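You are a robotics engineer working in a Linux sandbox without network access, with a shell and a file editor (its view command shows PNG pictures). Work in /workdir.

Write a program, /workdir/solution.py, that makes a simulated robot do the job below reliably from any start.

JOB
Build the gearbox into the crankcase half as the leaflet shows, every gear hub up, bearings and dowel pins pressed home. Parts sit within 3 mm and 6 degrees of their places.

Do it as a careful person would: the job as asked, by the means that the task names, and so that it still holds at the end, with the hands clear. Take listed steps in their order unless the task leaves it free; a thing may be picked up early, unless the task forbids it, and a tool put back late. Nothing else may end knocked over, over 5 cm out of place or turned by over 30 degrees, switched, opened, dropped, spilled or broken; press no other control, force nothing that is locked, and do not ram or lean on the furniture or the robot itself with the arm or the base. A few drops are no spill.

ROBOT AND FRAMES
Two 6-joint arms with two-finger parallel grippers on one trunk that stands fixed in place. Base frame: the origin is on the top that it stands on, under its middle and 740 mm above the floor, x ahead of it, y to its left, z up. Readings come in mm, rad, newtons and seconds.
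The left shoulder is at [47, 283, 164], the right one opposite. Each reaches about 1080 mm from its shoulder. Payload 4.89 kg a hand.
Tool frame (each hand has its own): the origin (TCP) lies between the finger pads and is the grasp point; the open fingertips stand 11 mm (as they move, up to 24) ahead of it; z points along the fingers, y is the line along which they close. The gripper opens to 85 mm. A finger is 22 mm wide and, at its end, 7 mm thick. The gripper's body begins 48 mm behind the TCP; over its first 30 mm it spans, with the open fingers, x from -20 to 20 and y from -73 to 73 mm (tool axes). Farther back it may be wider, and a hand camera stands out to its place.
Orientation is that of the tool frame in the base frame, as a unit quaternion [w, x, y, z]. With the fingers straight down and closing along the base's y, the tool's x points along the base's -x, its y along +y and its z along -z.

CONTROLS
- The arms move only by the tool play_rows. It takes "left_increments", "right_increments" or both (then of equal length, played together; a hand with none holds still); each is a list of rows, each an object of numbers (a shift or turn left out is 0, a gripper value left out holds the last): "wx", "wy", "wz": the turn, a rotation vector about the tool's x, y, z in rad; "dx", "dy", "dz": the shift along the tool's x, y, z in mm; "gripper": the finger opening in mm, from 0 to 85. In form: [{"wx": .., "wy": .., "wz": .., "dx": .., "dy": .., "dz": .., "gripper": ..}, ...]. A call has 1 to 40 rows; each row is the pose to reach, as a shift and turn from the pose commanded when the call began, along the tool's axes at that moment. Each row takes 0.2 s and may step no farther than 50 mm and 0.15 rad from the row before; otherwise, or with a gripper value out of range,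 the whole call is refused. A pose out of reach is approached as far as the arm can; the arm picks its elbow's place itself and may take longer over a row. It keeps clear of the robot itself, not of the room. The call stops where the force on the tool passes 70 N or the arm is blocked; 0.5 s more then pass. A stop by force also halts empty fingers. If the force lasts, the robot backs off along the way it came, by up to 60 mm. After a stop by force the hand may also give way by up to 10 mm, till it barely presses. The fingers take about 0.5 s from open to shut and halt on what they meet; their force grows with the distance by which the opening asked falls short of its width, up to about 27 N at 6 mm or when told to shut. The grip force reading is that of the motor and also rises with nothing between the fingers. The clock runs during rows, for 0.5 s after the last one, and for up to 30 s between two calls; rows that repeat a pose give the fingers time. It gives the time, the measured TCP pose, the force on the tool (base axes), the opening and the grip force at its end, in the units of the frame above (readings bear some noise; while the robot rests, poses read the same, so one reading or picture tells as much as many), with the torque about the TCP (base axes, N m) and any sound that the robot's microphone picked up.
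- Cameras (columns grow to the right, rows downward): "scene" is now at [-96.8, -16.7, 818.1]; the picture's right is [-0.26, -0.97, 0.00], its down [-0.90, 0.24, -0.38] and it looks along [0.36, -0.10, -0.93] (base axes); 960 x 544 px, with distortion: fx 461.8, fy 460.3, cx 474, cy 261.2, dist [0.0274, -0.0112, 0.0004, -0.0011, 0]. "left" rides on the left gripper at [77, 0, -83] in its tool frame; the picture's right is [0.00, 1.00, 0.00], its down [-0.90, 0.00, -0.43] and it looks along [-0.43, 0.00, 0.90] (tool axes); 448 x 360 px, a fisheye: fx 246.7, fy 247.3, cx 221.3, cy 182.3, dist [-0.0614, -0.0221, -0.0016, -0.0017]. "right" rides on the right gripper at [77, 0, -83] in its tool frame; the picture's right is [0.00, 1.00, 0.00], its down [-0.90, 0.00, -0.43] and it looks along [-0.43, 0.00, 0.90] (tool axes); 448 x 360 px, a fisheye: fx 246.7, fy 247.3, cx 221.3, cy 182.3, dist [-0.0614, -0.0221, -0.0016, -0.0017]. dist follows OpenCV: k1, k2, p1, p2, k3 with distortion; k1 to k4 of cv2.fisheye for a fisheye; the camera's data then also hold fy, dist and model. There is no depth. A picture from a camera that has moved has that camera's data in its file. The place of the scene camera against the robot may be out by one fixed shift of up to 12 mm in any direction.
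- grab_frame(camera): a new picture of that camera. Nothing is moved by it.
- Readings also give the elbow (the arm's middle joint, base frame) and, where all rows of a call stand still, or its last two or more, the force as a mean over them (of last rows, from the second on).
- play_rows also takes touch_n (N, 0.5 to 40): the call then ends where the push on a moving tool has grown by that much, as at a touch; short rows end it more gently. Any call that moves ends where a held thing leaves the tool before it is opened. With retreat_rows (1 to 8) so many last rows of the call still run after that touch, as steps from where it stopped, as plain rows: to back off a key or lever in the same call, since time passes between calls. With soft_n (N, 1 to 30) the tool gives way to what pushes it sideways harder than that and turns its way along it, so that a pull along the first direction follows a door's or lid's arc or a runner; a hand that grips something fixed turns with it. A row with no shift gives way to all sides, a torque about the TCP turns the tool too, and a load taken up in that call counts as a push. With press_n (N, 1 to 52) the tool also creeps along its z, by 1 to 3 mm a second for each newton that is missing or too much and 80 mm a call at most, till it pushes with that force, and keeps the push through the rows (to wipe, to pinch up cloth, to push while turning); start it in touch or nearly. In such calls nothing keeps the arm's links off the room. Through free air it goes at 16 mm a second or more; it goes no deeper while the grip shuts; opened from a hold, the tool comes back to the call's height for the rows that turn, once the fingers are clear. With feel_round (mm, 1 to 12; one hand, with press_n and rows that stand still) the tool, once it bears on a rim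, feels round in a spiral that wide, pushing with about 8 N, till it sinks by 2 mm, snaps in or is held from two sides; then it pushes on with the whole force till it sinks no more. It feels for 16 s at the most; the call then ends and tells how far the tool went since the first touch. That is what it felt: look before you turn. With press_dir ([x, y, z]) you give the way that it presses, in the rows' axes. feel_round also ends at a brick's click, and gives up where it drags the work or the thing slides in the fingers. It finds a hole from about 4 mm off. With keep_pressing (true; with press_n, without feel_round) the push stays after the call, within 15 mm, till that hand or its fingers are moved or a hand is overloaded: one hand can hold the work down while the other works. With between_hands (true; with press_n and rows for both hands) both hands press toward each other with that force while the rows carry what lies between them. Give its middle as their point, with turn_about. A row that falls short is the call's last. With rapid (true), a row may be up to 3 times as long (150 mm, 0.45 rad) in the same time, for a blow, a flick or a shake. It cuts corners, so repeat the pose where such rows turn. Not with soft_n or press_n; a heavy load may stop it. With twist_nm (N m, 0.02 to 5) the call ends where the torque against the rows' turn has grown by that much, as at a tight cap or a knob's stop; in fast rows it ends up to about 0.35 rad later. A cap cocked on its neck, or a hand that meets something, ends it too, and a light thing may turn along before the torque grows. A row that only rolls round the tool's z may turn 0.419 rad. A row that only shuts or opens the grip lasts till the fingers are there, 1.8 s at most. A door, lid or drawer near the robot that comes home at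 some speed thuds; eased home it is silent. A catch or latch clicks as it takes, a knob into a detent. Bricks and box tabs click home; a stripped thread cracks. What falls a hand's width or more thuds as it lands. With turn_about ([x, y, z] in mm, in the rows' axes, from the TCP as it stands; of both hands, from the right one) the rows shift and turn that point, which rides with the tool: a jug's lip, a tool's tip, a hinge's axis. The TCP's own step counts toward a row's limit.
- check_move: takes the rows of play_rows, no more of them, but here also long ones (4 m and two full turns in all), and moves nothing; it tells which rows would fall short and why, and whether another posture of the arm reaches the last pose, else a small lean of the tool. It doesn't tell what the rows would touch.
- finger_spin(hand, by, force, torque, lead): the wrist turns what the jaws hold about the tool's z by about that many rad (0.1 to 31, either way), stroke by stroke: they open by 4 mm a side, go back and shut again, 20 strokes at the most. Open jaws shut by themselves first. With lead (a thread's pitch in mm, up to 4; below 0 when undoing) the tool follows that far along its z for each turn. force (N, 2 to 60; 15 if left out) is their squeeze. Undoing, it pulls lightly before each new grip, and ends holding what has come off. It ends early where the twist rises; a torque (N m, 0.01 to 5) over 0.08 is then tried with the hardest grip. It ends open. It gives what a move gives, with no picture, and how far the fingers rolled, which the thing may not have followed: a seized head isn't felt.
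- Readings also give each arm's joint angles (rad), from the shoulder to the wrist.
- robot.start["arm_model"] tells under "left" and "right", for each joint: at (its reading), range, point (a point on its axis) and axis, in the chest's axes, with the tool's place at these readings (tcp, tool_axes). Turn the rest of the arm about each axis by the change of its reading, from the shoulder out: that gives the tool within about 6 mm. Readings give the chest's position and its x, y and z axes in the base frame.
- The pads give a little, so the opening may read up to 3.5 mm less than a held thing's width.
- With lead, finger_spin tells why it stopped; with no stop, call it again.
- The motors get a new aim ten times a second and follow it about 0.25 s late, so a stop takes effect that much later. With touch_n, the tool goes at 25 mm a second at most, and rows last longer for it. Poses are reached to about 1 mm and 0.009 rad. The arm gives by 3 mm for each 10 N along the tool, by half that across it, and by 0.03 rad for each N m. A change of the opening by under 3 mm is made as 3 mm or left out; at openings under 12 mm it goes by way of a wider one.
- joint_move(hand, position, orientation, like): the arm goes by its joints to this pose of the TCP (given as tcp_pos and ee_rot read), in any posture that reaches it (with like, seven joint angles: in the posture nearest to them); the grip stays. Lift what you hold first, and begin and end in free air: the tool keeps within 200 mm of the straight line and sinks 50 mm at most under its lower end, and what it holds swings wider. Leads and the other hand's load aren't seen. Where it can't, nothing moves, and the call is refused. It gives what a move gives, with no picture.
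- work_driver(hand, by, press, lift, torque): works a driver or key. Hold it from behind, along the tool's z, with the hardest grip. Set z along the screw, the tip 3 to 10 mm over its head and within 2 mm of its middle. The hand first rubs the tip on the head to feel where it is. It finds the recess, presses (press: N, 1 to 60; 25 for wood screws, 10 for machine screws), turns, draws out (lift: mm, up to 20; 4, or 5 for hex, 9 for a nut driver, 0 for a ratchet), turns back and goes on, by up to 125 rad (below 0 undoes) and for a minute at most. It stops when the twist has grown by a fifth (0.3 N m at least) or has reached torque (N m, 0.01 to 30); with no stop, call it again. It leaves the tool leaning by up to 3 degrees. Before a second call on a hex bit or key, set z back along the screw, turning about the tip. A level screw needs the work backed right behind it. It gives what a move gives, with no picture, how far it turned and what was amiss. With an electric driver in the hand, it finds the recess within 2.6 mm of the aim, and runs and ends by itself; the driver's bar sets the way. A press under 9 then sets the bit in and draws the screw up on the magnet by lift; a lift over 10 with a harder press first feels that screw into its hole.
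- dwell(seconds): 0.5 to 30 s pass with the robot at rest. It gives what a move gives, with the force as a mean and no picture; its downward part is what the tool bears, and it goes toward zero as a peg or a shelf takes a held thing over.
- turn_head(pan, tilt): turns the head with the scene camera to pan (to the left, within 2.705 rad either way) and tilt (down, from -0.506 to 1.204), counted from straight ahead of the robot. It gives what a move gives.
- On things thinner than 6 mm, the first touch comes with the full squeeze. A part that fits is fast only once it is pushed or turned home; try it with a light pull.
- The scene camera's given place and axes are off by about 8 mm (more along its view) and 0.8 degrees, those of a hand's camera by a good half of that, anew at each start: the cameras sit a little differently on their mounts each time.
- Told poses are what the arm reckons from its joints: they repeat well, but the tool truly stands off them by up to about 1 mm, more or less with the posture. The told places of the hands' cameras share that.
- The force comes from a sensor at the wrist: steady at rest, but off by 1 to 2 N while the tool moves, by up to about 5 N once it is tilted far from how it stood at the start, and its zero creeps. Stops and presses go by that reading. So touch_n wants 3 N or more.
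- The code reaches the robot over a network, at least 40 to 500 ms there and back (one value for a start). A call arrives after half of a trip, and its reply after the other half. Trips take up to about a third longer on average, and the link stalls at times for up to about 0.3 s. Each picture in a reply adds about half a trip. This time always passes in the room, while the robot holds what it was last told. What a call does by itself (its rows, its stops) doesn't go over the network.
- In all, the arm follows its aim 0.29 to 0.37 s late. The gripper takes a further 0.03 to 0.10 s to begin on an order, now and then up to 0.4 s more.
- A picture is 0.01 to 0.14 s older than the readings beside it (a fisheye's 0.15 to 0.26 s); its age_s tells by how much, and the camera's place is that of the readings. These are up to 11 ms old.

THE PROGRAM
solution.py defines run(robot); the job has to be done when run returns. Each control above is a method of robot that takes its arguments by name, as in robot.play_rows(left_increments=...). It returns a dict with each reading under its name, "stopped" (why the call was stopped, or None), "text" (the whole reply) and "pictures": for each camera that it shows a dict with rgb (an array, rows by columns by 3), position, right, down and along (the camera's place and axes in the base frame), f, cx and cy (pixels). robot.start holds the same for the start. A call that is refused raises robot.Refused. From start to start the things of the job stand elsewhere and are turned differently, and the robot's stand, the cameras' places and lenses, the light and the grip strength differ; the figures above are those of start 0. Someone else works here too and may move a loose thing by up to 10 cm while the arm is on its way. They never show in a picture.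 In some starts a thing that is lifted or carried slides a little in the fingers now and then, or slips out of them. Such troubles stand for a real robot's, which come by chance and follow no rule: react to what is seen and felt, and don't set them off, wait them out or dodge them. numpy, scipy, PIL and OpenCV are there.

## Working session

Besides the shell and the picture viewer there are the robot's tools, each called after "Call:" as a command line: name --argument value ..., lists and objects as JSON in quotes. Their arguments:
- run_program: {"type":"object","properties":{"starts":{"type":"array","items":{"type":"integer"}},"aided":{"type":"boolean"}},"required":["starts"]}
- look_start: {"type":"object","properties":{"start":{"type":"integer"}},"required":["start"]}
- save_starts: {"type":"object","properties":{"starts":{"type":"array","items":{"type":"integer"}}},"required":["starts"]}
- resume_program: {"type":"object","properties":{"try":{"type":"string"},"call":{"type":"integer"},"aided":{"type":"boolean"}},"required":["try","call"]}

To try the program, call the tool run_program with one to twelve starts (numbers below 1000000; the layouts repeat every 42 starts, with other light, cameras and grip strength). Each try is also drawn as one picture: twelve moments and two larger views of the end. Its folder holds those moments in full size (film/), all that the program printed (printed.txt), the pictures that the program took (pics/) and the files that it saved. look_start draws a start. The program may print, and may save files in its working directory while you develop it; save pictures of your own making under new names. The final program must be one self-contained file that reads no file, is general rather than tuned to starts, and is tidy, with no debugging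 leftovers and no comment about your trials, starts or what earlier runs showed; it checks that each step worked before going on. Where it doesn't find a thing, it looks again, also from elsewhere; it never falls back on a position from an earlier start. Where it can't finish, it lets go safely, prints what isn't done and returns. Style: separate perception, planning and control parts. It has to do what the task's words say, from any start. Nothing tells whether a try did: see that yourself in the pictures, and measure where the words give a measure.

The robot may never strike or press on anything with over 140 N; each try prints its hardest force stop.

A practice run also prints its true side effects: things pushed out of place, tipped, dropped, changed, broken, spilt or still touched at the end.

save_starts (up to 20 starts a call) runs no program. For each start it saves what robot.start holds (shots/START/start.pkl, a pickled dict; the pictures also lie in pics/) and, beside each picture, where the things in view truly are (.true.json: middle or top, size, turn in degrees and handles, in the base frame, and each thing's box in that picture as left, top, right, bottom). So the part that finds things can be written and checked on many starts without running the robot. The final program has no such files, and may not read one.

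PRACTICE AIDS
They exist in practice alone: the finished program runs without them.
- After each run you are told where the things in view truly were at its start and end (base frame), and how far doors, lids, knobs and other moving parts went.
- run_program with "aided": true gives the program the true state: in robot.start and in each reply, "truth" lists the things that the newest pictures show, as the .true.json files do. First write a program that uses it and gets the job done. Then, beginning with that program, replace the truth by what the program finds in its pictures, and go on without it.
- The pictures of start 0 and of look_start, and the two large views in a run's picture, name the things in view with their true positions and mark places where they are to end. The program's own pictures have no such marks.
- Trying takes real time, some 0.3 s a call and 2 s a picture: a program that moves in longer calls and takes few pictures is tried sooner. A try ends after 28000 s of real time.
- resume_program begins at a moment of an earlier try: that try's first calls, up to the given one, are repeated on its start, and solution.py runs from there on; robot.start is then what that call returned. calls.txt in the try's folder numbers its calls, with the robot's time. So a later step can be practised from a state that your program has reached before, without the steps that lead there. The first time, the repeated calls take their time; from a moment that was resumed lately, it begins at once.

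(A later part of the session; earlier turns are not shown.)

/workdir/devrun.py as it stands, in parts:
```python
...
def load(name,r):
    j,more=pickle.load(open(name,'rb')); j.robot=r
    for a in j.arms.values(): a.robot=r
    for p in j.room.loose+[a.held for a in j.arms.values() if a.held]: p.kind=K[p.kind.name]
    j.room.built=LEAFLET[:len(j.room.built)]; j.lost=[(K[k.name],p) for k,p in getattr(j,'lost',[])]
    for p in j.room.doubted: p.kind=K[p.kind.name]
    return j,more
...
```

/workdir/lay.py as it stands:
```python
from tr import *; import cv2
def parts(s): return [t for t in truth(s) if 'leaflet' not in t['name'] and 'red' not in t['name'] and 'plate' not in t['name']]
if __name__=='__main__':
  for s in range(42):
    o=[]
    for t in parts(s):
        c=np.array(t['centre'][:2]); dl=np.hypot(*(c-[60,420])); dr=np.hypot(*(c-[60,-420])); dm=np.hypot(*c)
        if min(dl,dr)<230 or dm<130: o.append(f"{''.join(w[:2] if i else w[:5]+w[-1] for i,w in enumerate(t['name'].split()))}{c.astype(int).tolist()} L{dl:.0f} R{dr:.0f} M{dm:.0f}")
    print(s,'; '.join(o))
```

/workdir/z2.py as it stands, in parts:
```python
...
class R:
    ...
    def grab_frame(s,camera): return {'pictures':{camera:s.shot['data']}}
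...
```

Call:
run_program --starts '[168,169,170,171,172,173,174,175,176,177,178,179]'

```text
start 168: the program ran to its end; ended at 904 s after 452 calls; force stops 0; side effects: none; picture: runs/043_start168/film.png
truly, at the start (base frame, mm): smallest black gear middle [245.0, -202.0, 9.0], turned 96.0 degrees; largest silver gear middle [14.0, -277.0, 9.0], turned -99.0 degrees; small black gear middle [327.0, 195.0, 9.0], turned 175.0 degrees; large silver gear middle [122.0, -187.0, 9.0], turned -46.0 degrees; large black gear middle [64.0, 73.0, 9.0], turned 165.0 degrees; small silver gear middle [221.0, -470.0, 9.0], turned 125.0 degrees; largest black gear middle [372.0, 306.0, 9.0], turned -77.0 degrees; smallest silver gear middle [271.0, -326.0, 9.0], turned 36.0 degrees; wide shift fork middle [317.0, 50.0, 8.0], turned -166.0 degrees; narrow shift fork middle [228.0, 144.0, 8.0], turned 90.0 degrees; shift drum middle [125.0, 252.0, 35.0], turned 169.0 degrees; small ball bearing middle [114.0, 191.0, 5.0], turned -64.0 degrees; large ball bearing middle [349.0, -59.0, 6.0], turned 113.0 degrees; dowel pin middle [304.0, 279.0, 5.0], turned 36.0 degrees; dowel pin middle [278.0, 108.0, 5.0], turned 79.0 degrees; gearbox leaflet middle [502.0, -7.0, 133.0], turned -90.0 degrees
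truly, at the end (base frame, mm): 
the large silver gear is not where it was; trying again
The gearbox is built.

start 169: the program ran to its end; ended at 1113 s after 549 calls; force stops 0; side effects: none; picture: runs/043_start169/film.png
truly, at the start (base frame, mm): smallest black gear middle [246.0, 688.0, 9.0], turned -75.0 degrees; largest silver gear middle [437.0, 104.0, 9.0], turned -97.0 degrees; small black gear middle [186.0, 351.0, 9.0], turned -5.0 degrees; large silver gear middle [359.0, 223.0, 9.0], turned 66.0 degrees; large black gear middle [293.0, 606.0, 9.0], turned -82.0 degrees; small silver gear middle [159.0, 123.0, 9.0], turned 34.0 degrees; largest black gear middle [498.0, 679.0, 9.0], turned 34.0 degrees; smallest silver gear middle [482.0, 199.0, 9.0], turned 52.0 degrees; wide shift fork middle [490.0, 324.0, 8.0], turned -67.0 degrees; narrow shift fork middle [469.0, 420.0, 8.0], turned -78.0 degrees; shift drum middle [184.0, 600.0, 35.0], turned -82.0 degrees; small ball bearing middle [453.0, 604.0, 5.0], turned 167.0 degrees; large ball bearing middle [419.0, 330.0, 6.0], turned 178.0 degrees; dowel pin middle [449.0, 773.0, 5.0], turned -116.0 degrees; dowel pin middle [168.0, 408.0, 5.0], turned -133.0 degrees; red spring middle [438.0, -95.0, 14.0], turned 90.0 degrees
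truly, at the end (base frame, mm): largest silver gear middle [305.0, 382.0, 35.0], turned -47.0 degrees; small black gear middle [305.0, 434.0, 52.0], turned -25.0 degrees; large silver gear middle [305.0, 382.0, 52.0], turned 124.0 degrees; large black gear middle [305.0, 434.0, 69.0], turned 29.0 degrees; small silver gear middle [305.0, 382.0, 69.0], turned 83.0 degrees; largest black gear middle [305.0, 435.0, 86.0], turned 57.0 degrees; smallest silver gear middle [305.0, 382.0, 86.0], turned 161.0 degrees; wide shift fork middle [330.0, 396.0, 61.0], turned -150.0 degrees; narrow shift fork middle [331.0, 420.0, 78.0], turned 150.0 degrees; shift drum middle [380.0, 408.0, 58.0], turned 43.0 degrees; small ball bearing middle [305.0, 434.0, 100.0], turned 45.0 degrees; large ball bearing middle [305.0, 382.0, 101.0], turned 97.0 degrees; dowel pin middle [305.0, 491.0, 50.0], turned 115.0 degrees; dowel pin middle [305.0, 317.0, 50.0], turned -78.0 degrees
the largest black gear has slipped out; trying again
the dowel pin lies otherwise than thought; trying again
the dowel pin lies otherwise than thought; trying again
the dowel pin lies otherwise than thought; trying again
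The gearbox is built.

start 170: the program ran to its end; ended at 1281 s after 607 calls; force stops 0; side effects: none; picture: runs/043_start170/film.png
truly, at the start (base frame, mm): smallest black gear middle [401.0, 206.0, 9.0], turned 156.0 degrees; largest silver gear middle [472.0, -209.0, 9.0], turned -114.0 degrees; small black gear middle [247.0, 569.0, 9.0], turned -33.0 degrees; large silver gear middle [333.0, -270.0, 9.0], turned 128.0 degrees; large black gear middle [485.0, 516.0, 9.0], turned -52.0 degrees; small silver gear middle [349.0, -137.0, 9.0], turned 7.0 degrees; largest black gear middle [204.0, 417.0, 9.0], turned 132.0 degrees; smallest silver gear middle [227.0, -209.0, 9.0], turned 127.0 degrees; wide shift fork middle [181.0, -118.0, 8.0], turned 148.0 degrees; narrow shift fork middle [120.0, 192.0, 8.0], turned 138.0 degrees; shift drum middle [386.0, 93.0, 16.0], turned -89.0 degrees; small ball bearing middle [416.0, 422.0, 5.0], turned 178.0 degrees; large ball bearing middle [184.0, -6.0, 6.0], turned 33.0 degrees; dowel pin middle [332.0, 402.0, 5.0], turned -120.0 degrees; dowel pin middle [173.0, 267.0, 5.0], turned -55.0 degrees; gearbox leaflet middle [597.0, 166.0, 133.0], turned -90.0 degrees
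truly, at the end (base frame, mm): smallest black gear middle [255.0, 184.0, 35.0], turned -74.0 degrees; largest silver gear middle [255.0, 132.0, 35.0], turned -25.0 degrees; small black gear middle [255.0, 184.0, 52.0], turned -13.0 degrees; large silver gear middle [255.0, 132.0, 52.0], turned -162.0 degrees; large black gear middle [255.0, 184.0, 69.0], turned -1.0 degrees; small silver gear middle [255.0, 131.0, 69.0], turned 78.0 degrees; largest black gear middle [255.0, 184.0, 86.0], turned 33.0 degrees; smallest silver gear middle [255.0, 132.0, 86.0], turned -163.0 degrees; wide shift fork middle [280.0, 146.0, 61.0], turned -151.0 degrees; narrow shift fork middle [281.0, 170.0, 78.0], turned 150.0 degrees; shift drum middle [330.0, 158.0, 58.0], turned 105.0 degrees; small ball bearing middle [255.0, 184.0, 100.0], turned 177.0 degrees; large ball bearing middle [255.0, 132.0, 101.0], turned 102.0 degrees; dowel pin middle [255.0, 241.0, 50.0], turned 35.0 degrees; dowel pin middle [255.0, 67.0, 50.0], turned -46.0 degrees
the largest silver gear has slipped out; trying again
the wide shift fork has slipped out; trying again
the wide shift fork has slipped out; trying again
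the shift drum has slipped out; trying again
The gearbox is built.

start 171: the program ran to its end; ended at 873 s after 458 calls; force stops 0; side effects: none; picture: runs/043_start171/film.png
truly, at the start (base frame, mm): smallest black gear middle [449.0, 539.0, 9.0], turned -173.0 degrees; largest silver gear middle [464.0, -88.0, 9.0], turned 5.0 degrees; small black gear middle [496.0, 451.0, 9.0], turned 34.0 degrees; large silver gear middle [171.0, 90.0, 9.0], turned 85.0 degrees; large black gear middle [397.0, 402.0, 9.0], turned -31.0 degrees; small silver gear middle [305.0, -103.0, 9.0], turned -140.0 degrees; largest black gear middle [138.0, 200.0, 9.0], turned -144.0 degrees; smallest silver gear middle [299.0, 24.0, 9.0], turned 105.0 degrees; wide shift fork middle [449.0, 31.0, 8.0], turned -14.0 degrees; narrow shift fork middle [479.0, 264.0, 8.0], turned 31.0 degrees; shift drum middle [459.0, 187.0, 35.0], turned -86.0 degrees; small ball bearing middle [204.0, 486.0, 5.0], turned -41.0 degrees; large ball bearing middle [175.0, 3.0, 6.0], turned -46.0 degrees; dowel pin middle [130.0, 332.0, 5.0], turned -75.0 degrees; dowel pin middle [419.0, 324.0, 5.0], turned 131.0 degrees; gearbox leaflet middle [642.0, 202.0, 133.0], turned -91.0 degrees
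truly, at the end (base frame, mm): 
The gearbox is built.

start 172: the program ran to its end; ended at 1305 s after 640 calls; force stops 0; side effects: none; picture: runs/043_start172/film.png
truly, at the start (base frame, mm): smallest black gear middle [531.0, 481.0, 9.0], turned 3.0 degrees; largest silver gear middle [383.0, -181.0, 9.0], turned -165.0 degrees; small black gear middle [469.0, 247.0, 9.0], turned -48.0 degrees; large silver gear middle [141.0, -4.0, 9.0], turned -100.0 degrees; large black gear middle [154.0, 306.0, 9.0], turned 101.0 degrees; small silver gear middle [434.0, -45.0, 9.0], turned -155.0 degrees; largest black gear middle [210.0, 611.0, 9.0], turned -35.0 degrees; smallest silver gear middle [451.0, 91.0, 9.0], turned -166.0 degrees; wide shift fork middle [221.0, 118.0, 8.0], turned -179.0 degrees; narrow shift fork middle [378.0, 374.0, 8.0], turned 120.0 degrees; shift drum middle [272.0, 462.0, 35.0], turned -144.0 degrees; small ball bearing middle [448.0, 466.0, 5.0], turned -59.0 degrees; large ball bearing middle [329.0, 15.0, 6.0], turned 49.0 degrees; dowel pin middle [181.0, 191.0, 5.0], turned -8.0 degrees; dowel pin middle [439.0, 405.0, 5.0], turned 44.0 degrees; gearbox leaflet middle [645.0, 199.0, 133.0], turned -90.0 degrees
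truly, at the end (base frame, mm): largest silver gear middle [305.0, 182.0, 35.0], turned -105.0 degrees; large silver gear middle [305.0, 182.0, 52.0], turned -86.0 degrees; large black gear middle [305.0, 234.0, 69.0], turned -3.0 degrees; small silver gear middle [305.0, 181.0, 69.0], turned -95.0 degrees; largest black gear middle [305.0, 234.0, 86.0], turned -78.0 degrees; smallest silver gear middle [305.0, 182.0, 86.0], turned -106.0 degrees; wide shift fork middle [330.0, 196.0, 61.0], turned -150.0 degrees; narrow shift fork middle [331.0, 220.0, 78.0], turned 150.0 degrees; shift drum middle [380.0, 208.0, 58.0], turned -152.0 degrees; small ball bearing middle [305.0, 234.0, 100.0], turned -59.0 degrees; large ball bearing middle [305.0, 182.0, 101.0], turned 116.0 degrees; dowel pin middle [305.0, 291.0, 50.0], turned 135.0 degrees; dowel pin middle [305.0, 117.0, 50.0], turned 56.0 degrees
the small black gear has slipped out; trying again
the wide shift fork lies otherwise than thought; trying again
the largest black gear has slipped out; trying again
the shift drum has slipped out; trying again
the shift drum lies otherwise than thought; trying again
the dowel pin has slipped out; trying again
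The gearbox is built.

start 173: the program ran to its end; ended at 1248 s after 640 calls; force stops 0; side effects: none; picture: runs/043_start173/film.png
truly, at the start (base frame, mm): smallest black gear middle [490.0, 459.0, 9.0], turned 179.0 degrees; largest silver gear middle [335.0, -174.0, 9.0], turned -65.0 degrees; small black gear middle [123.0, 193.0, 9.0], turned -163.0 degrees; large silver gear middle [367.0, -30.0, 9.0], turned 51.0 degrees; large black gear middle [281.0, 468.0, 9.0], turned 70.0 degrees; small silver gear middle [146.0, -48.0, 9.0], turned 159.0 degrees; largest black gear middle [15.0, 224.0, 9.0], turned -87.0 degrees; smallest silver gear middle [183.0, -134.0, 9.0], turned -104.0 degrees; wide shift fork middle [457.0, -163.0, 8.0], turned -52.0 degrees; narrow shift fork middle [160.0, 69.0, 8.0], turned 17.0 degrees; shift drum middle [379.0, 360.0, 35.0], turned 6.0 degrees; small ball bearing middle [401.0, 422.0, 5.0], turned 173.0 degrees; large ball bearing middle [358.0, 259.0, 6.0], turned 60.0 degrees; dowel pin middle [165.0, 279.0, 5.0], turned -86.0 degrees; dowel pin middle [204.0, 348.0, 5.0], turned 77.0 degrees; gearbox leaflet middle [588.0, 170.0, 133.0], turned -90.0 degrees
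truly, at the end (base frame, mm): largest silver gear middle [255.0, 132.0, 35.0], turned -6.0 degrees; large silver gear middle [255.0, 132.0, 52.0], turned 106.0 degrees; large black gear middle [255.0, 185.0, 69.0], turned 116.0 degrees; small silver gear middle [255.0, 131.0, 69.0], turned -149.0 degrees; largest black gear middle [255.0, 184.0, 86.0], turned -106.0 degrees; smallest silver gear middle [255.0, 132.0, 86.0], turned -44.0 degrees; wide shift fork middle [280.0, 146.0, 61.0], turned -149.0 degrees; narrow shift fork middle [281.0, 170.0, 78.0], turned 149.0 degrees; shift drum middle [330.0, 158.0, 58.0], turned -21.0 degrees; small ball bearing middle [255.0, 184.0, 100.0], turned 174.0 degrees; large ball bearing middle [255.0, 132.0, 101.0], turned 115.0 degrees; dowel pin middle [255.0, 67.0, 50.0], turned 62.0 degrees; dowel pin middle [255.0, 241.0, 50.0], turned 40.0 degrees
the smallest black gear is not where it was; trying again
the small black gear has slipped out; trying again
the large silver gear has slipped out; trying again
the large black gear has slipped out; trying again
the small silver gear has slipped out; trying again
The gearbox is built.

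start 174: the program ran to its end; ended at 1015 s after 514 calls; force stops 0; side effects: none; picture: runs/043_start174/film.png
truly, at the start (base frame, mm): smallest black gear middle [302.0, 176.0, 9.0], turned -105.0 degrees; largest silver gear middle [359.0, -348.0, 9.0], turned -30.0 degrees; small black gear middle [133.0, 314.0, 9.0], turned -138.0 degrees; large silver gear middle [168.0, -181.0, 9.0], turned -78.0 degrees; large black gear middle [108.0, 98.0, 9.0], turned 17.0 degrees; small silver gear middle [194.0, -368.0, 9.0], turned 150.0 degrees; largest black gear middle [382.0, 324.0, 9.0], turned 139.0 degrees; smallest silver gear middle [332.0, -22.0, 9.0], turned -76.0 degrees; wide shift fork middle [48.0, -173.0, 8.0], turned -157.0 degrees; narrow shift fork middle [368.0, 60.0, 8.0], turned -27.0 degrees; shift drum middle [255.0, -188.0, 35.0], turned -90.0 degrees; small ball bearing middle [290.0, 257.0, 5.0], turned -138.0 degrees; large ball bearing middle [323.0, -252.0, 6.0], turned 106.0 degrees; dowel pin middle [450.0, 219.0, 5.0], turned -160.0 degrees; dowel pin middle [239.0, 249.0, 5.0], turned 6.0 degrees; gearbox leaflet middle [540.0, -33.0, 133.0], turned -87.0 degrees
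truly, at the end (base frame, mm): 
the dowel pin lies otherwise than thought; trying again
The gearbox is built.

start 175: the program ran to its end; ended at 1353 s after 612 calls; force stops 0; side effects: none; picture: runs/043_start175/film.png
truly, at the start (base frame, mm): smallest black gear middle [378.0, 59.0, 9.0], turned 129.0 degrees; largest silver gear middle [372.0, -77.0, 9.0], turned 9.0 degrees; small black gear middle [113.0, 310.0, 9.0], turned -23.0 degrees; large silver gear middle [106.0, -1.0, 9.0], turned -97.0 degrees; large black gear middle [105.0, 230.0, 9.0], turned 49.0 degrees; small silver gear middle [233.0, -72.0, 9.0], turned -25.0 degrees; largest black gear middle [426.0, 463.0, 9.0], turned -121.0 degrees; smallest silver gear middle [563.0, -70.0, 9.0], turned -122.0 degrees; wide shift fork middle [463.0, 111.0, 8.0], turned 32.0 degrees; narrow shift fork middle [456.0, 14.0, 8.0], turned 177.0 degrees; shift drum middle [452.0, 316.0, 35.0], turned -127.0 degrees; small ball bearing middle [198.0, 355.0, 5.0], turned 101.0 degrees; large ball bearing middle [146.0, 143.0, 6.0], turned 130.0 degrees; dowel pin middle [289.0, 406.0, 5.0], turned 173.0 degrees; dowel pin middle [297.0, 367.0, 5.0], turned -48.0 degrees; gearbox leaflet middle [629.0, 214.0, 133.0], turned -92.0 degrees
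truly, at the end (base frame, mm): 
the largest silver gear has slipped out; trying again
the small black gear has slipped out; trying again
the large ball bearing does not go into its place; trying again
the right arm has no way there; trying again
The gearbox is built.

start 176: the program ran to its end; ended at 1001 s after 486 calls; force stops 0; side effects: none; picture: runs/043_start176/film.png
truly, at the start (base frame, mm): smallest black gear middle [347.0, 414.0, 9.0], turned -87.0 degrees; largest silver gear middle [494.0, -185.0, 9.0], turned 119.0 degrees; small black gear middle [489.0, 507.0, 9.0], turned -114.0 degrees; large silver gear middle [416.0, 64.0, 9.0], turned -38.0 degrees; large black gear middle [310.0, 343.0, 9.0], turned -121.0 degrees; small silver gear middle [244.0, -160.0, 9.0], turned -41.0 degrees; largest black gear middle [275.0, 434.0, 9.0], turned 139.0 degrees; smallest silver gear middle [104.0, 135.0, 9.0], turned -23.0 degrees; wide shift fork middle [464.0, 167.0, 8.0], turned 170.0 degrees; narrow shift fork middle [220.0, 345.0, 8.0], turned -158.0 degrees; shift drum middle [449.0, 376.0, 35.0], turned 32.0 degrees; small ball bearing middle [381.0, 462.0, 5.0], turned -180.0 degrees; large ball bearing middle [383.0, -95.0, 6.0], turned 172.0 degrees; dowel pin middle [419.0, 494.0, 5.0], turned 171.0 degrees; dowel pin middle [315.0, 561.0, 5.0], turned -22.0 degrees; gearbox leaflet middle [629.0, 204.0, 133.0], turned -90.0 degrees
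truly, at the end (base frame, mm): 
the large ball bearing has slipped out; trying again
the dowel pin has slipped out; trying again
The gearbox is built.

start 177: the program ran to its end; ended at 1029 s after 447 calls; force stops 0; side effects: none; picture: runs/043_start177/film.png
truly, at the start (base frame, mm): smallest black gear middle [516.0, 462.0, 9.0], turned 91.0 degrees; largest silver gear middle [410.0, -82.0, 9.0], turned 92.0 degrees; small black gear middle [191.0, 290.0, 9.0], turned 94.0 degrees; large silver gear middle [192.0, -7.0, 9.0], turned 92.0 degrees; large black gear middle [281.0, 326.0, 9.0], turned -12.0 degrees; small silver gear middle [424.0, 13.0, 9.0], turned 82.0 degrees; largest black gear middle [370.0, 270.0, 9.0], turned 166.0 degrees; smallest silver gear middle [143.0, 217.0, 9.0], turned 115.0 degrees; wide shift fork middle [359.0, 402.0, 8.0], turned 114.0 degrees; narrow shift fork middle [401.0, 143.0, 8.0], turned 148.0 degrees; shift drum middle [170.0, 541.0, 35.0], turned 79.0 degrees; small ball bearing middle [453.0, 254.0, 5.0], turned 93.0 degrees; large ball bearing middle [139.0, -117.0, 6.0], turned -161.0 degrees; dowel pin middle [244.0, 447.0, 5.0], turned 18.0 degrees; dowel pin middle [388.0, 516.0, 5.0], turned -78.0 degrees; gearbox leaflet middle [592.0, 150.0, 133.0], turned -90.0 degrees
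truly, at the end (base frame, mm): largest silver gear middle [255.0, 132.0, 35.0], turned 142.0 degrees; small black gear middle [255.0, 184.0, 52.0], turned -176.0 degrees; large silver gear middle [255.0, 132.0, 52.0], turned 142.0 degrees; large black gear middle [255.0, 184.0, 69.0], turned 27.0 degrees; small silver gear middle [255.0, 132.0, 69.0], turned 131.0 degrees; largest black gear middle [255.0, 184.0, 86.0], turned -154.0 degrees; smallest silver gear middle [255.0, 132.0, 86.0], turned -135.0 degrees; narrow shift fork middle [281.0, 170.0, 78.0], turned 150.0 degrees; shift drum middle [330.0, 158.0, 58.0], turned -152.0 degrees; small ball bearing middle [255.0, 184.0, 100.0], turned 34.0 degrees; large ball bearing middle [255.0, 132.0, 101.0], turned -93.0 degrees; dowel pin middle [255.0, 67.0, 50.0], turned -133.0 degrees; dowel pin middle [255.0, 241.0, 50.0], turned 43.0 degrees
The gearbox is built.

start 178: the program ran to its end; ended at 1022 s after 520 calls; force stops 0; side effects: none; picture: runs/043_start178/film.png
truly, at the start (base frame, mm): smallest black gear middle [150.0, 174.0, 9.0], turned -172.0 degrees; largest silver gear middle [236.0, -464.0, 9.0], turned 180.0 degrees; small black gear middle [482.0, 133.0, 9.0], turned -112.0 degrees; large silver gear middle [37.0, -283.0, 9.0], turned -27.0 degrees; large black gear middle [38.0, -135.0, 9.0], turned 49.0 degrees; small silver gear middle [254.0, -366.0, 9.0], turned -9.0 degrees; largest black gear middle [303.0, 154.0, 9.0], turned -173.0 degrees; smallest silver gear middle [337.0, -473.0, 9.0], turned -8.0 degrees; wide shift fork middle [347.0, -286.0, 8.0], turned 19.0 degrees; narrow shift fork middle [384.0, -183.0, 8.0], turned -110.0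 degrees; shift drum middle [266.0, 16.0, 35.0], turned -45.0 degrees; small ball bearing middle [340.0, -94.0, 5.0], turned -138.0 degrees; large ball bearing middle [469.0, -484.0, 6.0], turned -18.0 degrees; dowel pin middle [392.0, -92.0, 5.0], turned -39.0 degrees; dowel pin middle [41.0, -208.0, 5.0], turned 95.0 degrees; red spring middle [338.0, -745.0, 14.0], turned 90.0 degrees
truly, at the end (base frame, mm): 
The gearbox is built.

start 179: the program ran to its end; ended at 1104 s after 567 calls; force stops 0; side effects: none; picture: runs/043_start179/film.png
truly, at the start (base frame, mm): smallest black gear middle [248.0, 157.0, 9.0], turned 178.0 degrees; largest silver gear middle [317.0, -286.0, 9.0], turned -109.0 degrees; small black gear middle [21.0, 142.0, 9.0], turned -135.0 degrees; large silver gear middle [-2.0, -127.0, 9.0], turned -125.0 degrees; large black gear middle [228.0, -165.0, 9.0], turned -48.0 degrees; small silver gear middle [134.0, -210.0, 9.0], turned 49.0 degrees; largest black gear middle [201.0, 384.0, 9.0], turned -116.0 degrees; smallest silver gear middle [84.0, 74.0, 9.0], turned -2.0 degrees; wide shift fork middle [357.0, -55.0, 8.0], turned 13.0 degrees; narrow shift fork middle [354.0, 62.0, 8.0], turned -86.0 degrees; shift drum middle [533.0, 256.0, 35.0], turned -167.0 degrees; small ball bearing middle [306.0, 336.0, 5.0], turned -152.0 degrees; large ball bearing middle [387.0, -130.0, 6.0], turned 83.0 degrees; dowel pin middle [406.0, 92.0, 5.0], turned -170.0 degrees; dowel pin middle [401.0, 260.0, 5.0], turned 164.0 degrees; gearbox leaflet middle [543.0, -24.0, 133.0], turned -88.0 degrees
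truly, at the end (base frame, mm): 
The gearbox is built.
```

```bash
cd /workdir; cat endview.py; ls runs/043_start168 runs/043_start168/film; python endview.py 043 168 171 174 175
```

```text
"the crankcase in the last film frame, enlarged"
import sys,glob,json,cv2,numpy as np
from devrun import *
from data import sheet,label
C=pickle.load(open('cases.pkl','rb')); ims=[]
for run in sys.argv[2:]:
    d=f'runs/{sys.argv[1]}_start{run}'; s=int(run)%42
    e=cv2.resize(cv2.imread(sorted(glob.glob(d+'/film/*.png'))[-1])[18:381],(960,544),interpolation=cv2.INTER_CUBIC)
    cam=json.load(open(d+'/pics/000_scene.json')); cam['rgb']=e; u=Picture(cam).project(np.r_[C[s][0][:2]+[20,0],55]).astype(int)
    b=e.astype(int); m=(b[...,2]>b[...,1]+45)&(b[...,1]>b[...,0]+10)&(b[...,2]>b[...,0]+80); k=np.zeros_like(m); k[max(u[1]-90,0):u[1]+70,u[0]-70:u[0]+40]=1
    bl=cv2.GaussianBlur(np.float32((b[...,0]>b[...,1]+30)&(b[...,0]>b[...,2]+45)),(0,0),5); og=cv2.GaussianBlur(np.float32(m&k),(0,0),5)
    sc=cv2.GaussianBlur(bl,(0,0),12)*cv2.GaussianBlur(og,(0,0),12)
    if sc.max()>0: u=np.array(np.unravel_index(np.argmax(sc),sc.shape)[::-1])+[0,8]
    e=(255*(e/255)**0.7).astype(np.uint8)
    ims+=[label(cv2.resize(e[u[1]-55:u[1]+55,u[0]-68:u[0]+69],(448,360),interpolation=cv2.INTER_CUBIC),run)]
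sheet(ims,4)
runs/043_start168:
calls.txt
film
film.png
pics
printed.txt
solution.py

runs/043_start168/film:
00_0s.png
01_27s.png
02_54s.png
03_104s.png
04_156s.png
05_198s.png
06_286s.png
07_359s.png
08_501s.png
09_695s.png
10_775s.png
11_904s.png
```

View /workdir/v/a.png

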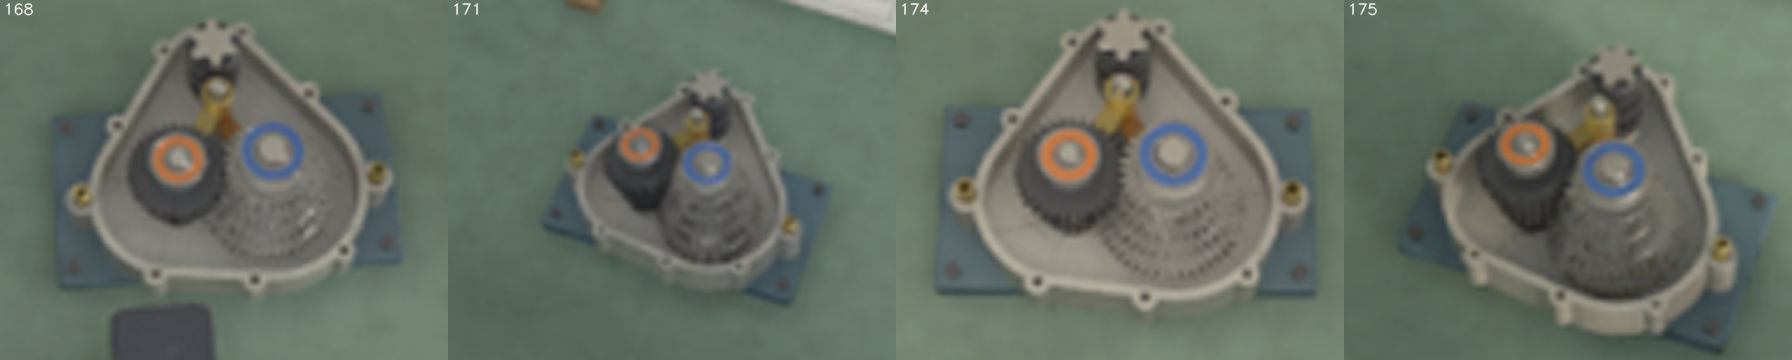

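```bash
cd /workdir && python endview.py 043 176 178 179 && for s in 168 171 174 175 176 178 179; do echo $s $(tail -n 1 runs/043_start$s/calls.txt); done; cat > z5.py <<'E'
def run(robot):
    r = robot.grab_frame(camera="scene")
    for t in r["truth"]:
        if t["centre"][2] > 20 and "leaflet" not in t["name"]: print(t["name"], t["centre"], "tilt", t["tilt"])
E
cp z5.py solution.py
```

```text
168 452 904.2 s play_rows
171 458 873.0 s play_rows
174 514 1015.4 s play_rows
175 612 1352.5 s play_rows
176 486 1000.5 s play_rows
178 520 1022.3 s play_rows
179 567 1103.5 s play_rows
```

View /workdir/v/a.png

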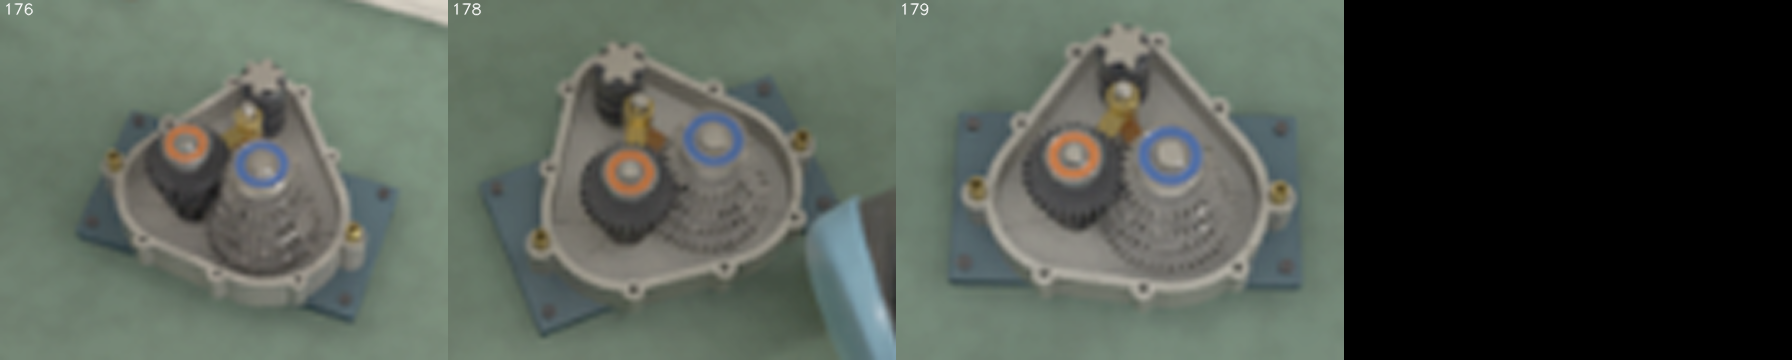

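Call:
resume_program --try "043_start175" --call 612 --aided true

```text
start 175: the program ran to its end; ended at 1353 s after 1 calls; force stops 0; side effects: none; picture: runs/044_start175/film.png
truly, at the start (base frame, mm): smallest black gear middle [378.0, 59.0, 9.0], turned 129.0 degrees; largest silver gear middle [372.0, -77.0, 9.0], turned 9.0 degrees; small black gear middle [113.0, 310.0, 9.0], turned -23.0 degrees; large silver gear middle [106.0, -1.0, 9.0], turned -97.0 degrees; large black gear middle [105.0, 230.0, 9.0], turned 49.0 degrees; small silver gear middle [233.0, -72.0, 9.0], turned -25.0 degrees; largest black gear middle [426.0, 463.0, 9.0], turned -121.0 degrees; smallest silver gear middle [563.0, -70.0, 9.0], turned -122.0 degrees; wide shift fork middle [463.0, 111.0, 8.0], turned 32.0 degrees; narrow shift fork middle [456.0, 14.0, 8.0], turned 177.0 degrees; shift drum middle [452.0, 316.0, 35.0], turned -127.0 degrees; small ball bearing middle [198.0, 355.0, 5.0], turned 101.0 degrees; large ball bearing middle [146.0, 143.0, 6.0], turned 130.0 degrees; dowel pin middle [289.0, 406.0, 5.0], turned 173.0 degrees; dowel pin middle [297.0, 367.0, 5.0], turned -48.0 degrees; gearbox leaflet middle [629.0, 214.0, 133.0], turned -92.0 degrees
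truly, at the end (base frame, mm):
```

```bash
cd /workdir; cp keep_v4.py solution.py; cmp solution.py runs/043_start168/solution.py && echo "solution.py = the program of run 043"; ls runs | tail -5; ls runs/044_start175 runs/044_start175/pics; echo ---; cat runs/044_start175/printed.txt; echo ---; pgrep -af "t6.py" ; uptime
```

```text
solution.py = the program of run 043
043_start176
043_start177
043_start178
043_start179
044_start175
runs/044_start175:
calls.txt
film
film.png
pics
printed.txt
solution.py

runs/044_start175/pics:
670_scene.json
670_scene.png
---
---
 05:37:32 up 20:12,  0 users,  load average: 0.00, 0.00, 0.13
```

```bash
cd /workdir && cat runs/044_start175/pics/670_scene.json | head -c 600; echo; ls runs/043_start175/pics | tail -4; tail -n 4 runs/043_start175/calls.txt; tail -n 4 runs/043_start173/calls.txt; for s in 168 169 170 171 172 173 174 175 176 177 178 179; do echo $s $(grep -c turn_head runs/043_start$s/calls.txt) $(ls runs/043_start$s/pics | grep png | tail -n 2); done
```

```text
{"position": [-94.9, 22.9, 820.7], "right": [0.3323, -0.9432, 0.0], "down": [-0.8601, -0.3031, -0.4103], "along": [0.387, 0.1364, -0.9119], "f": 468.9, "cx": 474.0, "cy": 261.2, "fy": 467.3, "dist": [0.0274, -0.0112, 0.0004, -0.0011, 0], "model": "radial", "age_s": 0.046}
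646_left.json
646_left.png
659_left.json
659_left.png
609 1344.8 s play_rows
610 1346.3 s play_rows
611 1348.2 s play_rows
612 1352.5 s play_rows
637 1241.4 s play_rows
638 1242.9 s play_rows
639 1246.7 s play_rows
640 1248.0 s play_rows
168 1 480_right.png 492_right.png
169 1 568_left.png 593_left.png
170 1 635_right.png 650_right.png
171 1 487_right.png 497_right.png
172 1 657_left.png 666_left.png
173 1 656_left.png 665_left.png
174 1 544_left.png 559_right.png
175 1 646_left.png 659_left.png
176 1 508_left.png 526_left.png
177 1 470_left.png 487_left.png
178 1 541_right.png 550_right.png
179 1 597_right.png 611_right.png
```

View /workdir/runs/044_start175/pics/670_scene.png

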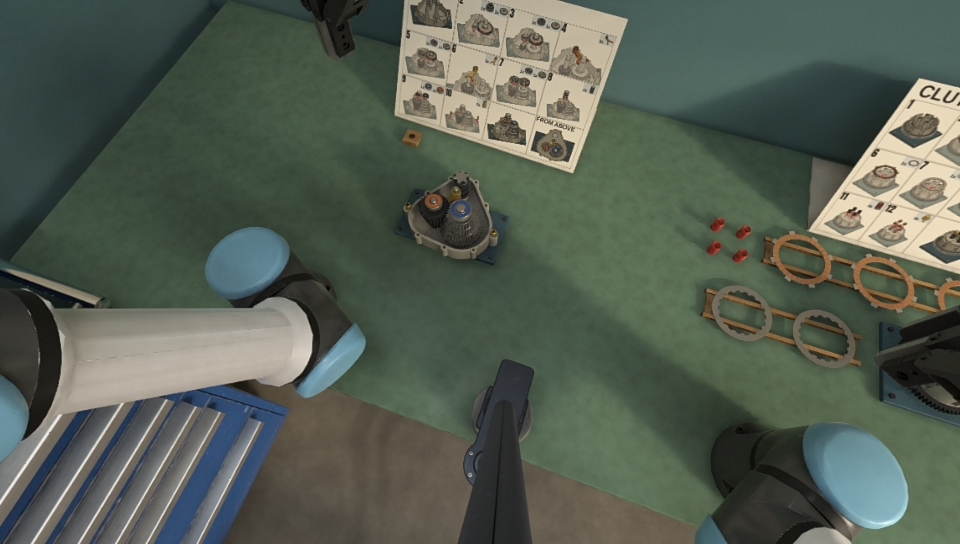

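```bash
cd /workdir && cat > z6.py <<'E'
import pickle,glob,sys
sys.path.insert(0,'/workdir')
from devrun import *
for d in sorted(glob.glob('runs/040_start*'))+sorted(glob.glob('runs/031_start*')):
    try: shots,_=pickle.load(open(d+'/shots.pkl','rb'))
    except Exception as e: print(d,'no shots'); continue
    v=[l.strip()[:60] for l in open(d+'/log.txt') if 'VERDICT' in l]
    print(d[5:], 'last counts',[(s['cam'][0],len(s['truth'] or [])) for s in shots[-6:]], 'empties',sum(not s['truth'] for s in shots),'of',len(shots), v)
E
python z6.py
```

```text
040_start158 last counts [('r', 0), ('l', 0), ('l', 0), ('l', 0), ('r', 0), ('s', 0)] empties 6 of 62 []
040_start159 last counts [('l', 0), ('r', 0), ('r', 0), ('r', 0), ('r', 0), ('s', 0)] empties 14 of 95 []
040_start160 last counts [('r', 15), ('r', 15), ('r', 15), ('r', 15), ('r', 16), ('s', 15)] empties 0 of 61 ['VERDICT ok']
040_start161 last counts [('l', 16), ('l', 16), ('l', 16), ('l', 16), ('l', 16), ('s', 12)] empties 0 of 58 ["VERDICT ['XSbl:unseen', 'smbl:unseen', 'wish:unseen']"]
040_start162 last counts [('l', 16), ('l', 16), ('r', 16), ('r', 16), ('r', 16), ('s', 15)] empties 1 of 59 ['VERDICT ok']
040_start163 last counts [('r', 16), ('r', 16), ('r', 16), ('r', 16), ('r', 16), ('s', 14)] empties 0 of 61 ["VERDICT ['labl:unseen']"]
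040_start164 last counts [('l', 16), ('l', 16), ('l', 16), ('l', 16), ('s', 15), ('s', 15)] empties 0 of 73 ["VERDICT ['dopi:[  1.1 173.3   0. ] 0 50.0']"]
040_start165 last counts [('l', 16), ('l', 16), ('l', 16), ('l', 16), ('r', 0), ('s', 14)] empties 1 of 63 ["VERDICT ['XSbl:unseen', 'labl:[1.1 2.1 0.5] 0 -123.0', 'nash"]
040_start166 last counts [('r', 16), ('r', 16), ('r', 16), ('r', 16), ('r', 16), ('s', 15)] empties 1 of 65 ["VERDICT ['XLbl:[0.5 2.3 0.5] 0 36.0']"]
040_start167 last counts [('l', 16), ('l', 16), ('r', 16), ('r', 16), ('r', 16), ('s', 13)] empties 0 of 71 ["VERDICT ['XSbl:unseen', 'smbl:unseen']"]
040_start196 last counts [('l', 0), ('l', 0), ('r', 0), ('r', 0), ('r', 0), ('s', 0)] empties 7 of 89 []
040_start197 last counts [('r', 16), ('r', 16), ('r', 16), ('r', 16), ('r', 16), ('s', 15)] empties 0 of 60 ['VERDICT ok']
031_start112 last counts [('l', 16), ('l', 15), ('r', 16), ('r', 16), ('r', 16), ('s', 14)] empties 0 of 91 ["VERDICT ['XSbl:unseen']"]
031_start113 last counts [('r', 16), ('r', 16), ('l', 16), ('r', 16), ('r', 16), ('s', 15)] empties 0 of 68 ["VERDICT ['XSbl:[135.4 135.6 -22.5] 90 -120.0', 'XLsi:[ 184.2"]
031_start114 last counts [('r', 16), ('l', 15), ('l', 15), ('l', 16), ('r', 16), ('s', 15)] empties 0 of 71 ['VERDICT ok']
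031_start115 last counts [('r', 16), ('l', 16), ('l', 16), ('l', 16), ('l', 16), ('s', 13)] empties 0 of 55 ["VERDICT ['XSbl:unseen', 'wish:unseen']"]
031_start116 last counts [('r', 16), ('l', 0), ('l', 0), ('l', 0), ('r', 0), ('s', 0)] empties 5 of 62 []
031_start117 last counts [('r', 16), ('r', 15), ('r', 16), ('l', 16), ('r', 16), ('s', 15)] empties 0 of 61 ["VERDICT ['XLsi:[  35.2 -116.7  -18.5] 11 141.0', 'smbl:[198."]
031_start118 last counts [('r', 15), ('r', 15), ('r', 15), ('r', 15), ('r', 16), ('s', 15)] empties 1 of 80 ['VERDICT ok']
031_start119 last counts [('l', 16), ('l', 16), ('l', 16), ('l', 16), ('l', 0), ('s', 12)] empties 1 of 57 ["VERDICT ['XSbl:unseen', 'smbl:unseen', 'wish:unseen']"]
031_start120 last counts [('l', 16), ('l', 13), ('l', 16), ('l', 16), ('r', 16), ('s', 15)] empties 0 of 66 ['VERDICT ok']
031_start121 last counts [('r', 16), ('r', 0), ('r', 0), ('r', 0), ('r', 0), ('s', 0)] empties 5 of 63 []
031_start122 last counts [('r', 16), ('r', 16), ('r', 16), ('r', 16), ('r', 16), ('s', 15)] empties 0 of 85 ["VERDICT ['laba:[ 180.9 -353.2  -95. ] 0 86.0', 'dopi:[-106.9"]
031_start123 last counts [('l', 0), ('l', 0), ('l', 0), ('l', 0), ('r', 0), ('s', 0)] empties 6 of 73 []
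```

```bash
cd /workdir && cat > z7.py <<'E'
import pickle,glob,sys
sys.path.insert(0,'/workdir')
from devrun import *
for d in ['040_start158','040_start159','040_start196','031_start116','031_start121','031_start123','040_start165','040_start162','040_start166','031_start119']:
    shots,_=pickle.load(open(f'runs/{d}/shots.pkl','rb'))
    idx=[i for i,s in enumerate(shots) if not s['truth']]
    i=idx[0]
    print(d,'empty at',idx,'of',len(shots)); print('    before:',shots[i-1]['tag'],'call',shots[i-1]['call'],'| first empty:',shots[i]['tag'],'call',shots[i]['call'])
E
python z7.py; for d in 040_start158 040_start196 040_start197 040_start160; do echo == $d; grep -n "proud\|snap\|^[a-z].*fit cost" runs/$d/log.txt | tail -n 18 | cut -c1-150; done
```

```text
040_start158 empty at [56, 57, 58, 59, 60, 61] of 62
    before: held dowel pin call 431 | first empty: held dowel pin call 444
040_start159 empty at [81, 82, 83, 84, 85, 86, 87, 88, 89, 90, 91, 92, 93, 94] of 95
    before: held dowel pin call 516 | first empty: held dowel pin call 532
040_start196 empty at [82, 83, 84, 85, 86, 87, 88] of 89
    before: held dowel pin call 616 | first empty: look dowel pin call 625
031_start116 empty at [57, 58, 59, 60, 61] of 62
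    before: held dowel pin call 483 | first empty: look dowel pin call 493
031_start121 empty at [58, 59, 60, 61, 62] of 63
    before: held dowel pin call 421 | first empty: look dowel pin call 432
031_start123 empty at [67, 68, 69, 70, 71, 72] of 73
    before: held dowel pin call 503 | first empty: held dowel pin call 511
040_start165 empty at [61] of 63
    before: held dowel pin call 489 | first empty: held dowel pin call 515
040_start162 empty at [52] of 59
    before: held dowel pin call 368 | first empty: held dowel pin call 382
040_start166 empty at [54] of 65
    before: held dowel pin call 392 | first empty: held dowel pin call 414
031_start119 empty at [55] of 57
    before: held dowel pin call 427 | first empty: held dowel pin call 437
== 040_start158
322:largest black gear: right fit cost 1.2 at [222.4 352.2   8.5] drop 0.0 tilt 0 cpu 1 t 631.0
348:   proud 0.8 [ 0.2 -0.5  1.4]
351:smallest silver gear: right fit cost 0.0 at [ 312.3 -235.1    8.5] drop 0.0 tilt 0 cpu 1 t 688.2
376:   proud 0.8 [ 0.1 -0.6  2.3]
379:shift drum: left fit cost 0.0 at [374.9  23.9  35. ] drop 0.0 tilt 0 cpu 1 t 738.6
407:   proud -0.0 [ 0.7 -0.2  1.6]
428:small ball bearing: left fit cost 0.0 at [304.  189.4   5. ] drop 0.0 tilt 0 cpu 2 t 833.7
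454:   proud 1.5 [-0.5 -0.1  1.2]
455:      [379] l n9 [205.5, 33.2, 129.7] F [-4.1, 2.3, 29.6] w 18.5 t 891.0  snap
460:large ball bearing: right fit cost 5.3 at [ 504.4 -260.7    6. ] drop 0.0 tilt 0 cpu 1 t 895.6
494:   proud 2.0 [0.5 0.4 1.1]
495:      [414] r n9 [205.5, -18.1, 132.0] F [-2.2, -7.6, 29.9] w 20.7 t 959.7  snap
500:dowel pin: right fit cost 4.2 at [103.  180.1   5. ] drop 0.0 tilt 55 cpu 5 t 964.5
535:   proud 1.6 [ 0.3 -0.1  1.4]
536:      [449] r n9 [203.9, 93.6, 84.5] F [-2.9, -2.8, 27.4] w 0.0 t 1029.8  snap
541:dowel pin: left fit cost 9.8 at [344.6 328.8   5. ] drop 4.2 tilt 45 cpu 4 t 1034.5
579:   proud 1.6 [-0.5 -0.5  0.6]
580:      [487] r n9 [204.5, -81.1, 84.3] F [-4.9, -5.6, 31.3] w 0.0 t 1115.9  snap
== 040_start196
420:shift drum: right fit cost 2.1 at [81.7 32.8 35. ] drop 0.0 tilt 0 cpu 3 t 745.4
472:shift drum: right fit cost 0.0 at [ 304.9 -191.1   35. ] drop 0.0 tilt 0 cpu 1 t 850.0
503:   proud -0.5 [0.9 0.3 1.3]
506:small ball bearing: right fit cost 0.0 at [275.4 166.6   5. ] drop 0.0 tilt 0 cpu 1 t 897.9
533:   proud 1.0 [0.  0.4 1.2]
534:      [437] r n9 [205.6, 35.2, 129.2] F [-3.7, -5.6, 28.3] w 18.8 t 936.7  snap
538:large ball bearing: right fit cost 0.0 at [ 437.1 -298.8    6. ] drop 0.0 tilt 0 cpu 1 t 939.6
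623:large ball bearing: right fit cost 0.0 at [ 385. -331.    6.] drop 0.0 tilt 0 cpu 3 t 1047.4
649:large ball bearing: right fit cost 0.0 at [ 388.1 -313.2    6. ] drop 0.0 tilt 0 cpu 15 t 1086.0
692:   proud 1.4 [0.3 0.1 1.1]
693:      [583] r n9 [205.4, -18.2, 131.2] F [-4.1, -6.9, 31.3] w 19.6 t 1162.4  snap
699:dowel pin: left fit cost 4.2 at [285.  385.5   5. ] drop 0.0 tilt 55 cpu 8 t 1167.3
736:   proud 0.8 [ 0.5 -0.2  0.8]
737:      [621] l n9 [203.5, 90.4, 83.5] F [-6.3, 4.6, 31.9] w 0.0 t 1228.4  snap
741:dowel pin: left fit cost 8.0 at [317.8 211.3   5. ] drop 3.2 tilt 55 cpu 4 t 1231.2
767:dowel pin: right fit cost 0.4 at [304.7 188.9  10. ] drop 0.0 tilt 0 cpu 1 t 1279.6
799:   proud 1.1 [-0.3  0.5  1.7]
800:      [673] r n9 [205.3, -82.5, 83.6] F [-5.3, -4.0, 31.6] w 0.0 t 1327.6  snap
== 040_start197
302:largest black gear: right fit cost 1.2 at [396.6 220.    8.5] drop 0.0 tilt 0 cpu 1 t 516.4
327:   proud -0.4 [0.5 0.1 1. ]
330:smallest silver gear: right fit cost 0.0 at [326.5  32.2   8.5] drop 0.0 tilt 0 cpu 1 t 564.4
355:   proud -0.1 [0.1 0.5 0.6]
358:shift drum: right fit cost 0.0 at [187.9  74.6  35. ] drop 0.0 tilt 0 cpu 1 t 610.1
385:   proud -0.9 [ 0.4 -0.5  0.8]
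406:small ball bearing: right fit cost 0.0 at [162.9 106.8   5. ] drop 0.0 tilt 0 cpu 1 t 687.0
431:   proud 0.8 [0.7 0.2 1. ]
432:      [359] r n9 [204.6, -64.9, 128.9] F [-5.0, -2.2, 30.3] w 19.6 t 732.6  snap
437:large ball bearing: right fit cost 0.0 at [ 349.1 -185.1    6. ] drop 0.0 tilt 0 cpu 1 t 736.7
460:   proud 0.8 [ 0.8 -0.5  1.7]
461:      [383] r n9 [206.1, -118.2, 130.2] F [-2.1, -5.3, 29.2] w 27.2 t 778.7  snap
467:dowel pin: left fit cost 4.2 at [225.4 241.2   5. ] drop 0.0 tilt 55 cpu 10 t 785.7
503:   proud 0.6 [-0.5 -0.9  1.5]
504:      [420] r n9 [204.8, -9.2, 83.6] F [-3.3, -3.3, 29.2] w 0.0 t 857.6  snap
508:dowel pin: right fit cost 4.2 at [275.9 261.2   5. ] drop 0.0 tilt 55 cpu 5 t 860.7
551:   proud 0.8 [0.  0.2 0.7]
552:      [462] r n9 [206.1, -184.1, 83.5] F [-6.4, -2.6, 33.1] w 0.0 t 933.0  snap
== 040_start160
290:largest black gear: right fit cost 1.2 at [175.1 258.2   8.5] drop 0.0 tilt 0 cpu 0 t 508.8
313:   proud -0.1 [-0.6  0.   0.9]
335:smallest silver gear: right fit cost 0.0 at [ 382.2 -533.6    8.5] drop 0.0 tilt 0 cpu 0 t 588.6
358:   proud -0.1 [-0.4  0.1  1. ]
361:shift drum: right fit cost 0.0 at [ 326.6 -288.9   35. ] drop 0.0 tilt 0 cpu 0 t 631.4
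388:   proud -0.8 [0.5 0.3 1.4]
391:small ball bearing: right fit cost 0.0 at [376.7 -98.6   5. ] drop 0.0 tilt 0 cpu 1 t 674.7
414:   proud 0.9 [-0.2  0.3  1.3]
415:      [342] r n9 [205.1, -165.4, 129.0] F [-10.8, -2.5, 32.5] w 18.9 t 713.2  snap
421:large ball bearing: right fit cost 0.0 at [ 377.2 -388.5    6. ] drop 0.0 tilt 0 cpu 1 t 719.8
444:   proud 1.0 [0.  0.4 1.1]
445:      [367] r n9 [206.2, -218.3, 130.9] F [-7.9, -6.5, 37.7] w 21.7 t 762.5  snap
450:dowel pin: left fit cost 6.0 at [303.8  54.1   5. ] drop 4.2 tilt 45 cpu 4 t 766.9
505:   proud 0.7 [0.3 0.2 0.9]
506:      [422] r n9 [206.3, -108.8, 83.5] F [-5.0, -3.4, 32.0] w 0.0 t 873.6  snap
530:dowel pin: right fit cost 2.2 at [167.6 108.2  10. ] drop 0.0 tilt 0 cpu 0 t 915.6
561:   proud 0.7 [-0.2  0.2  1.2]
562:      [470] r n9 [204.8, -284.0, 83.5] F [-5.7, 0.1, 31.9] w 0.0 t 965.2  snap
```

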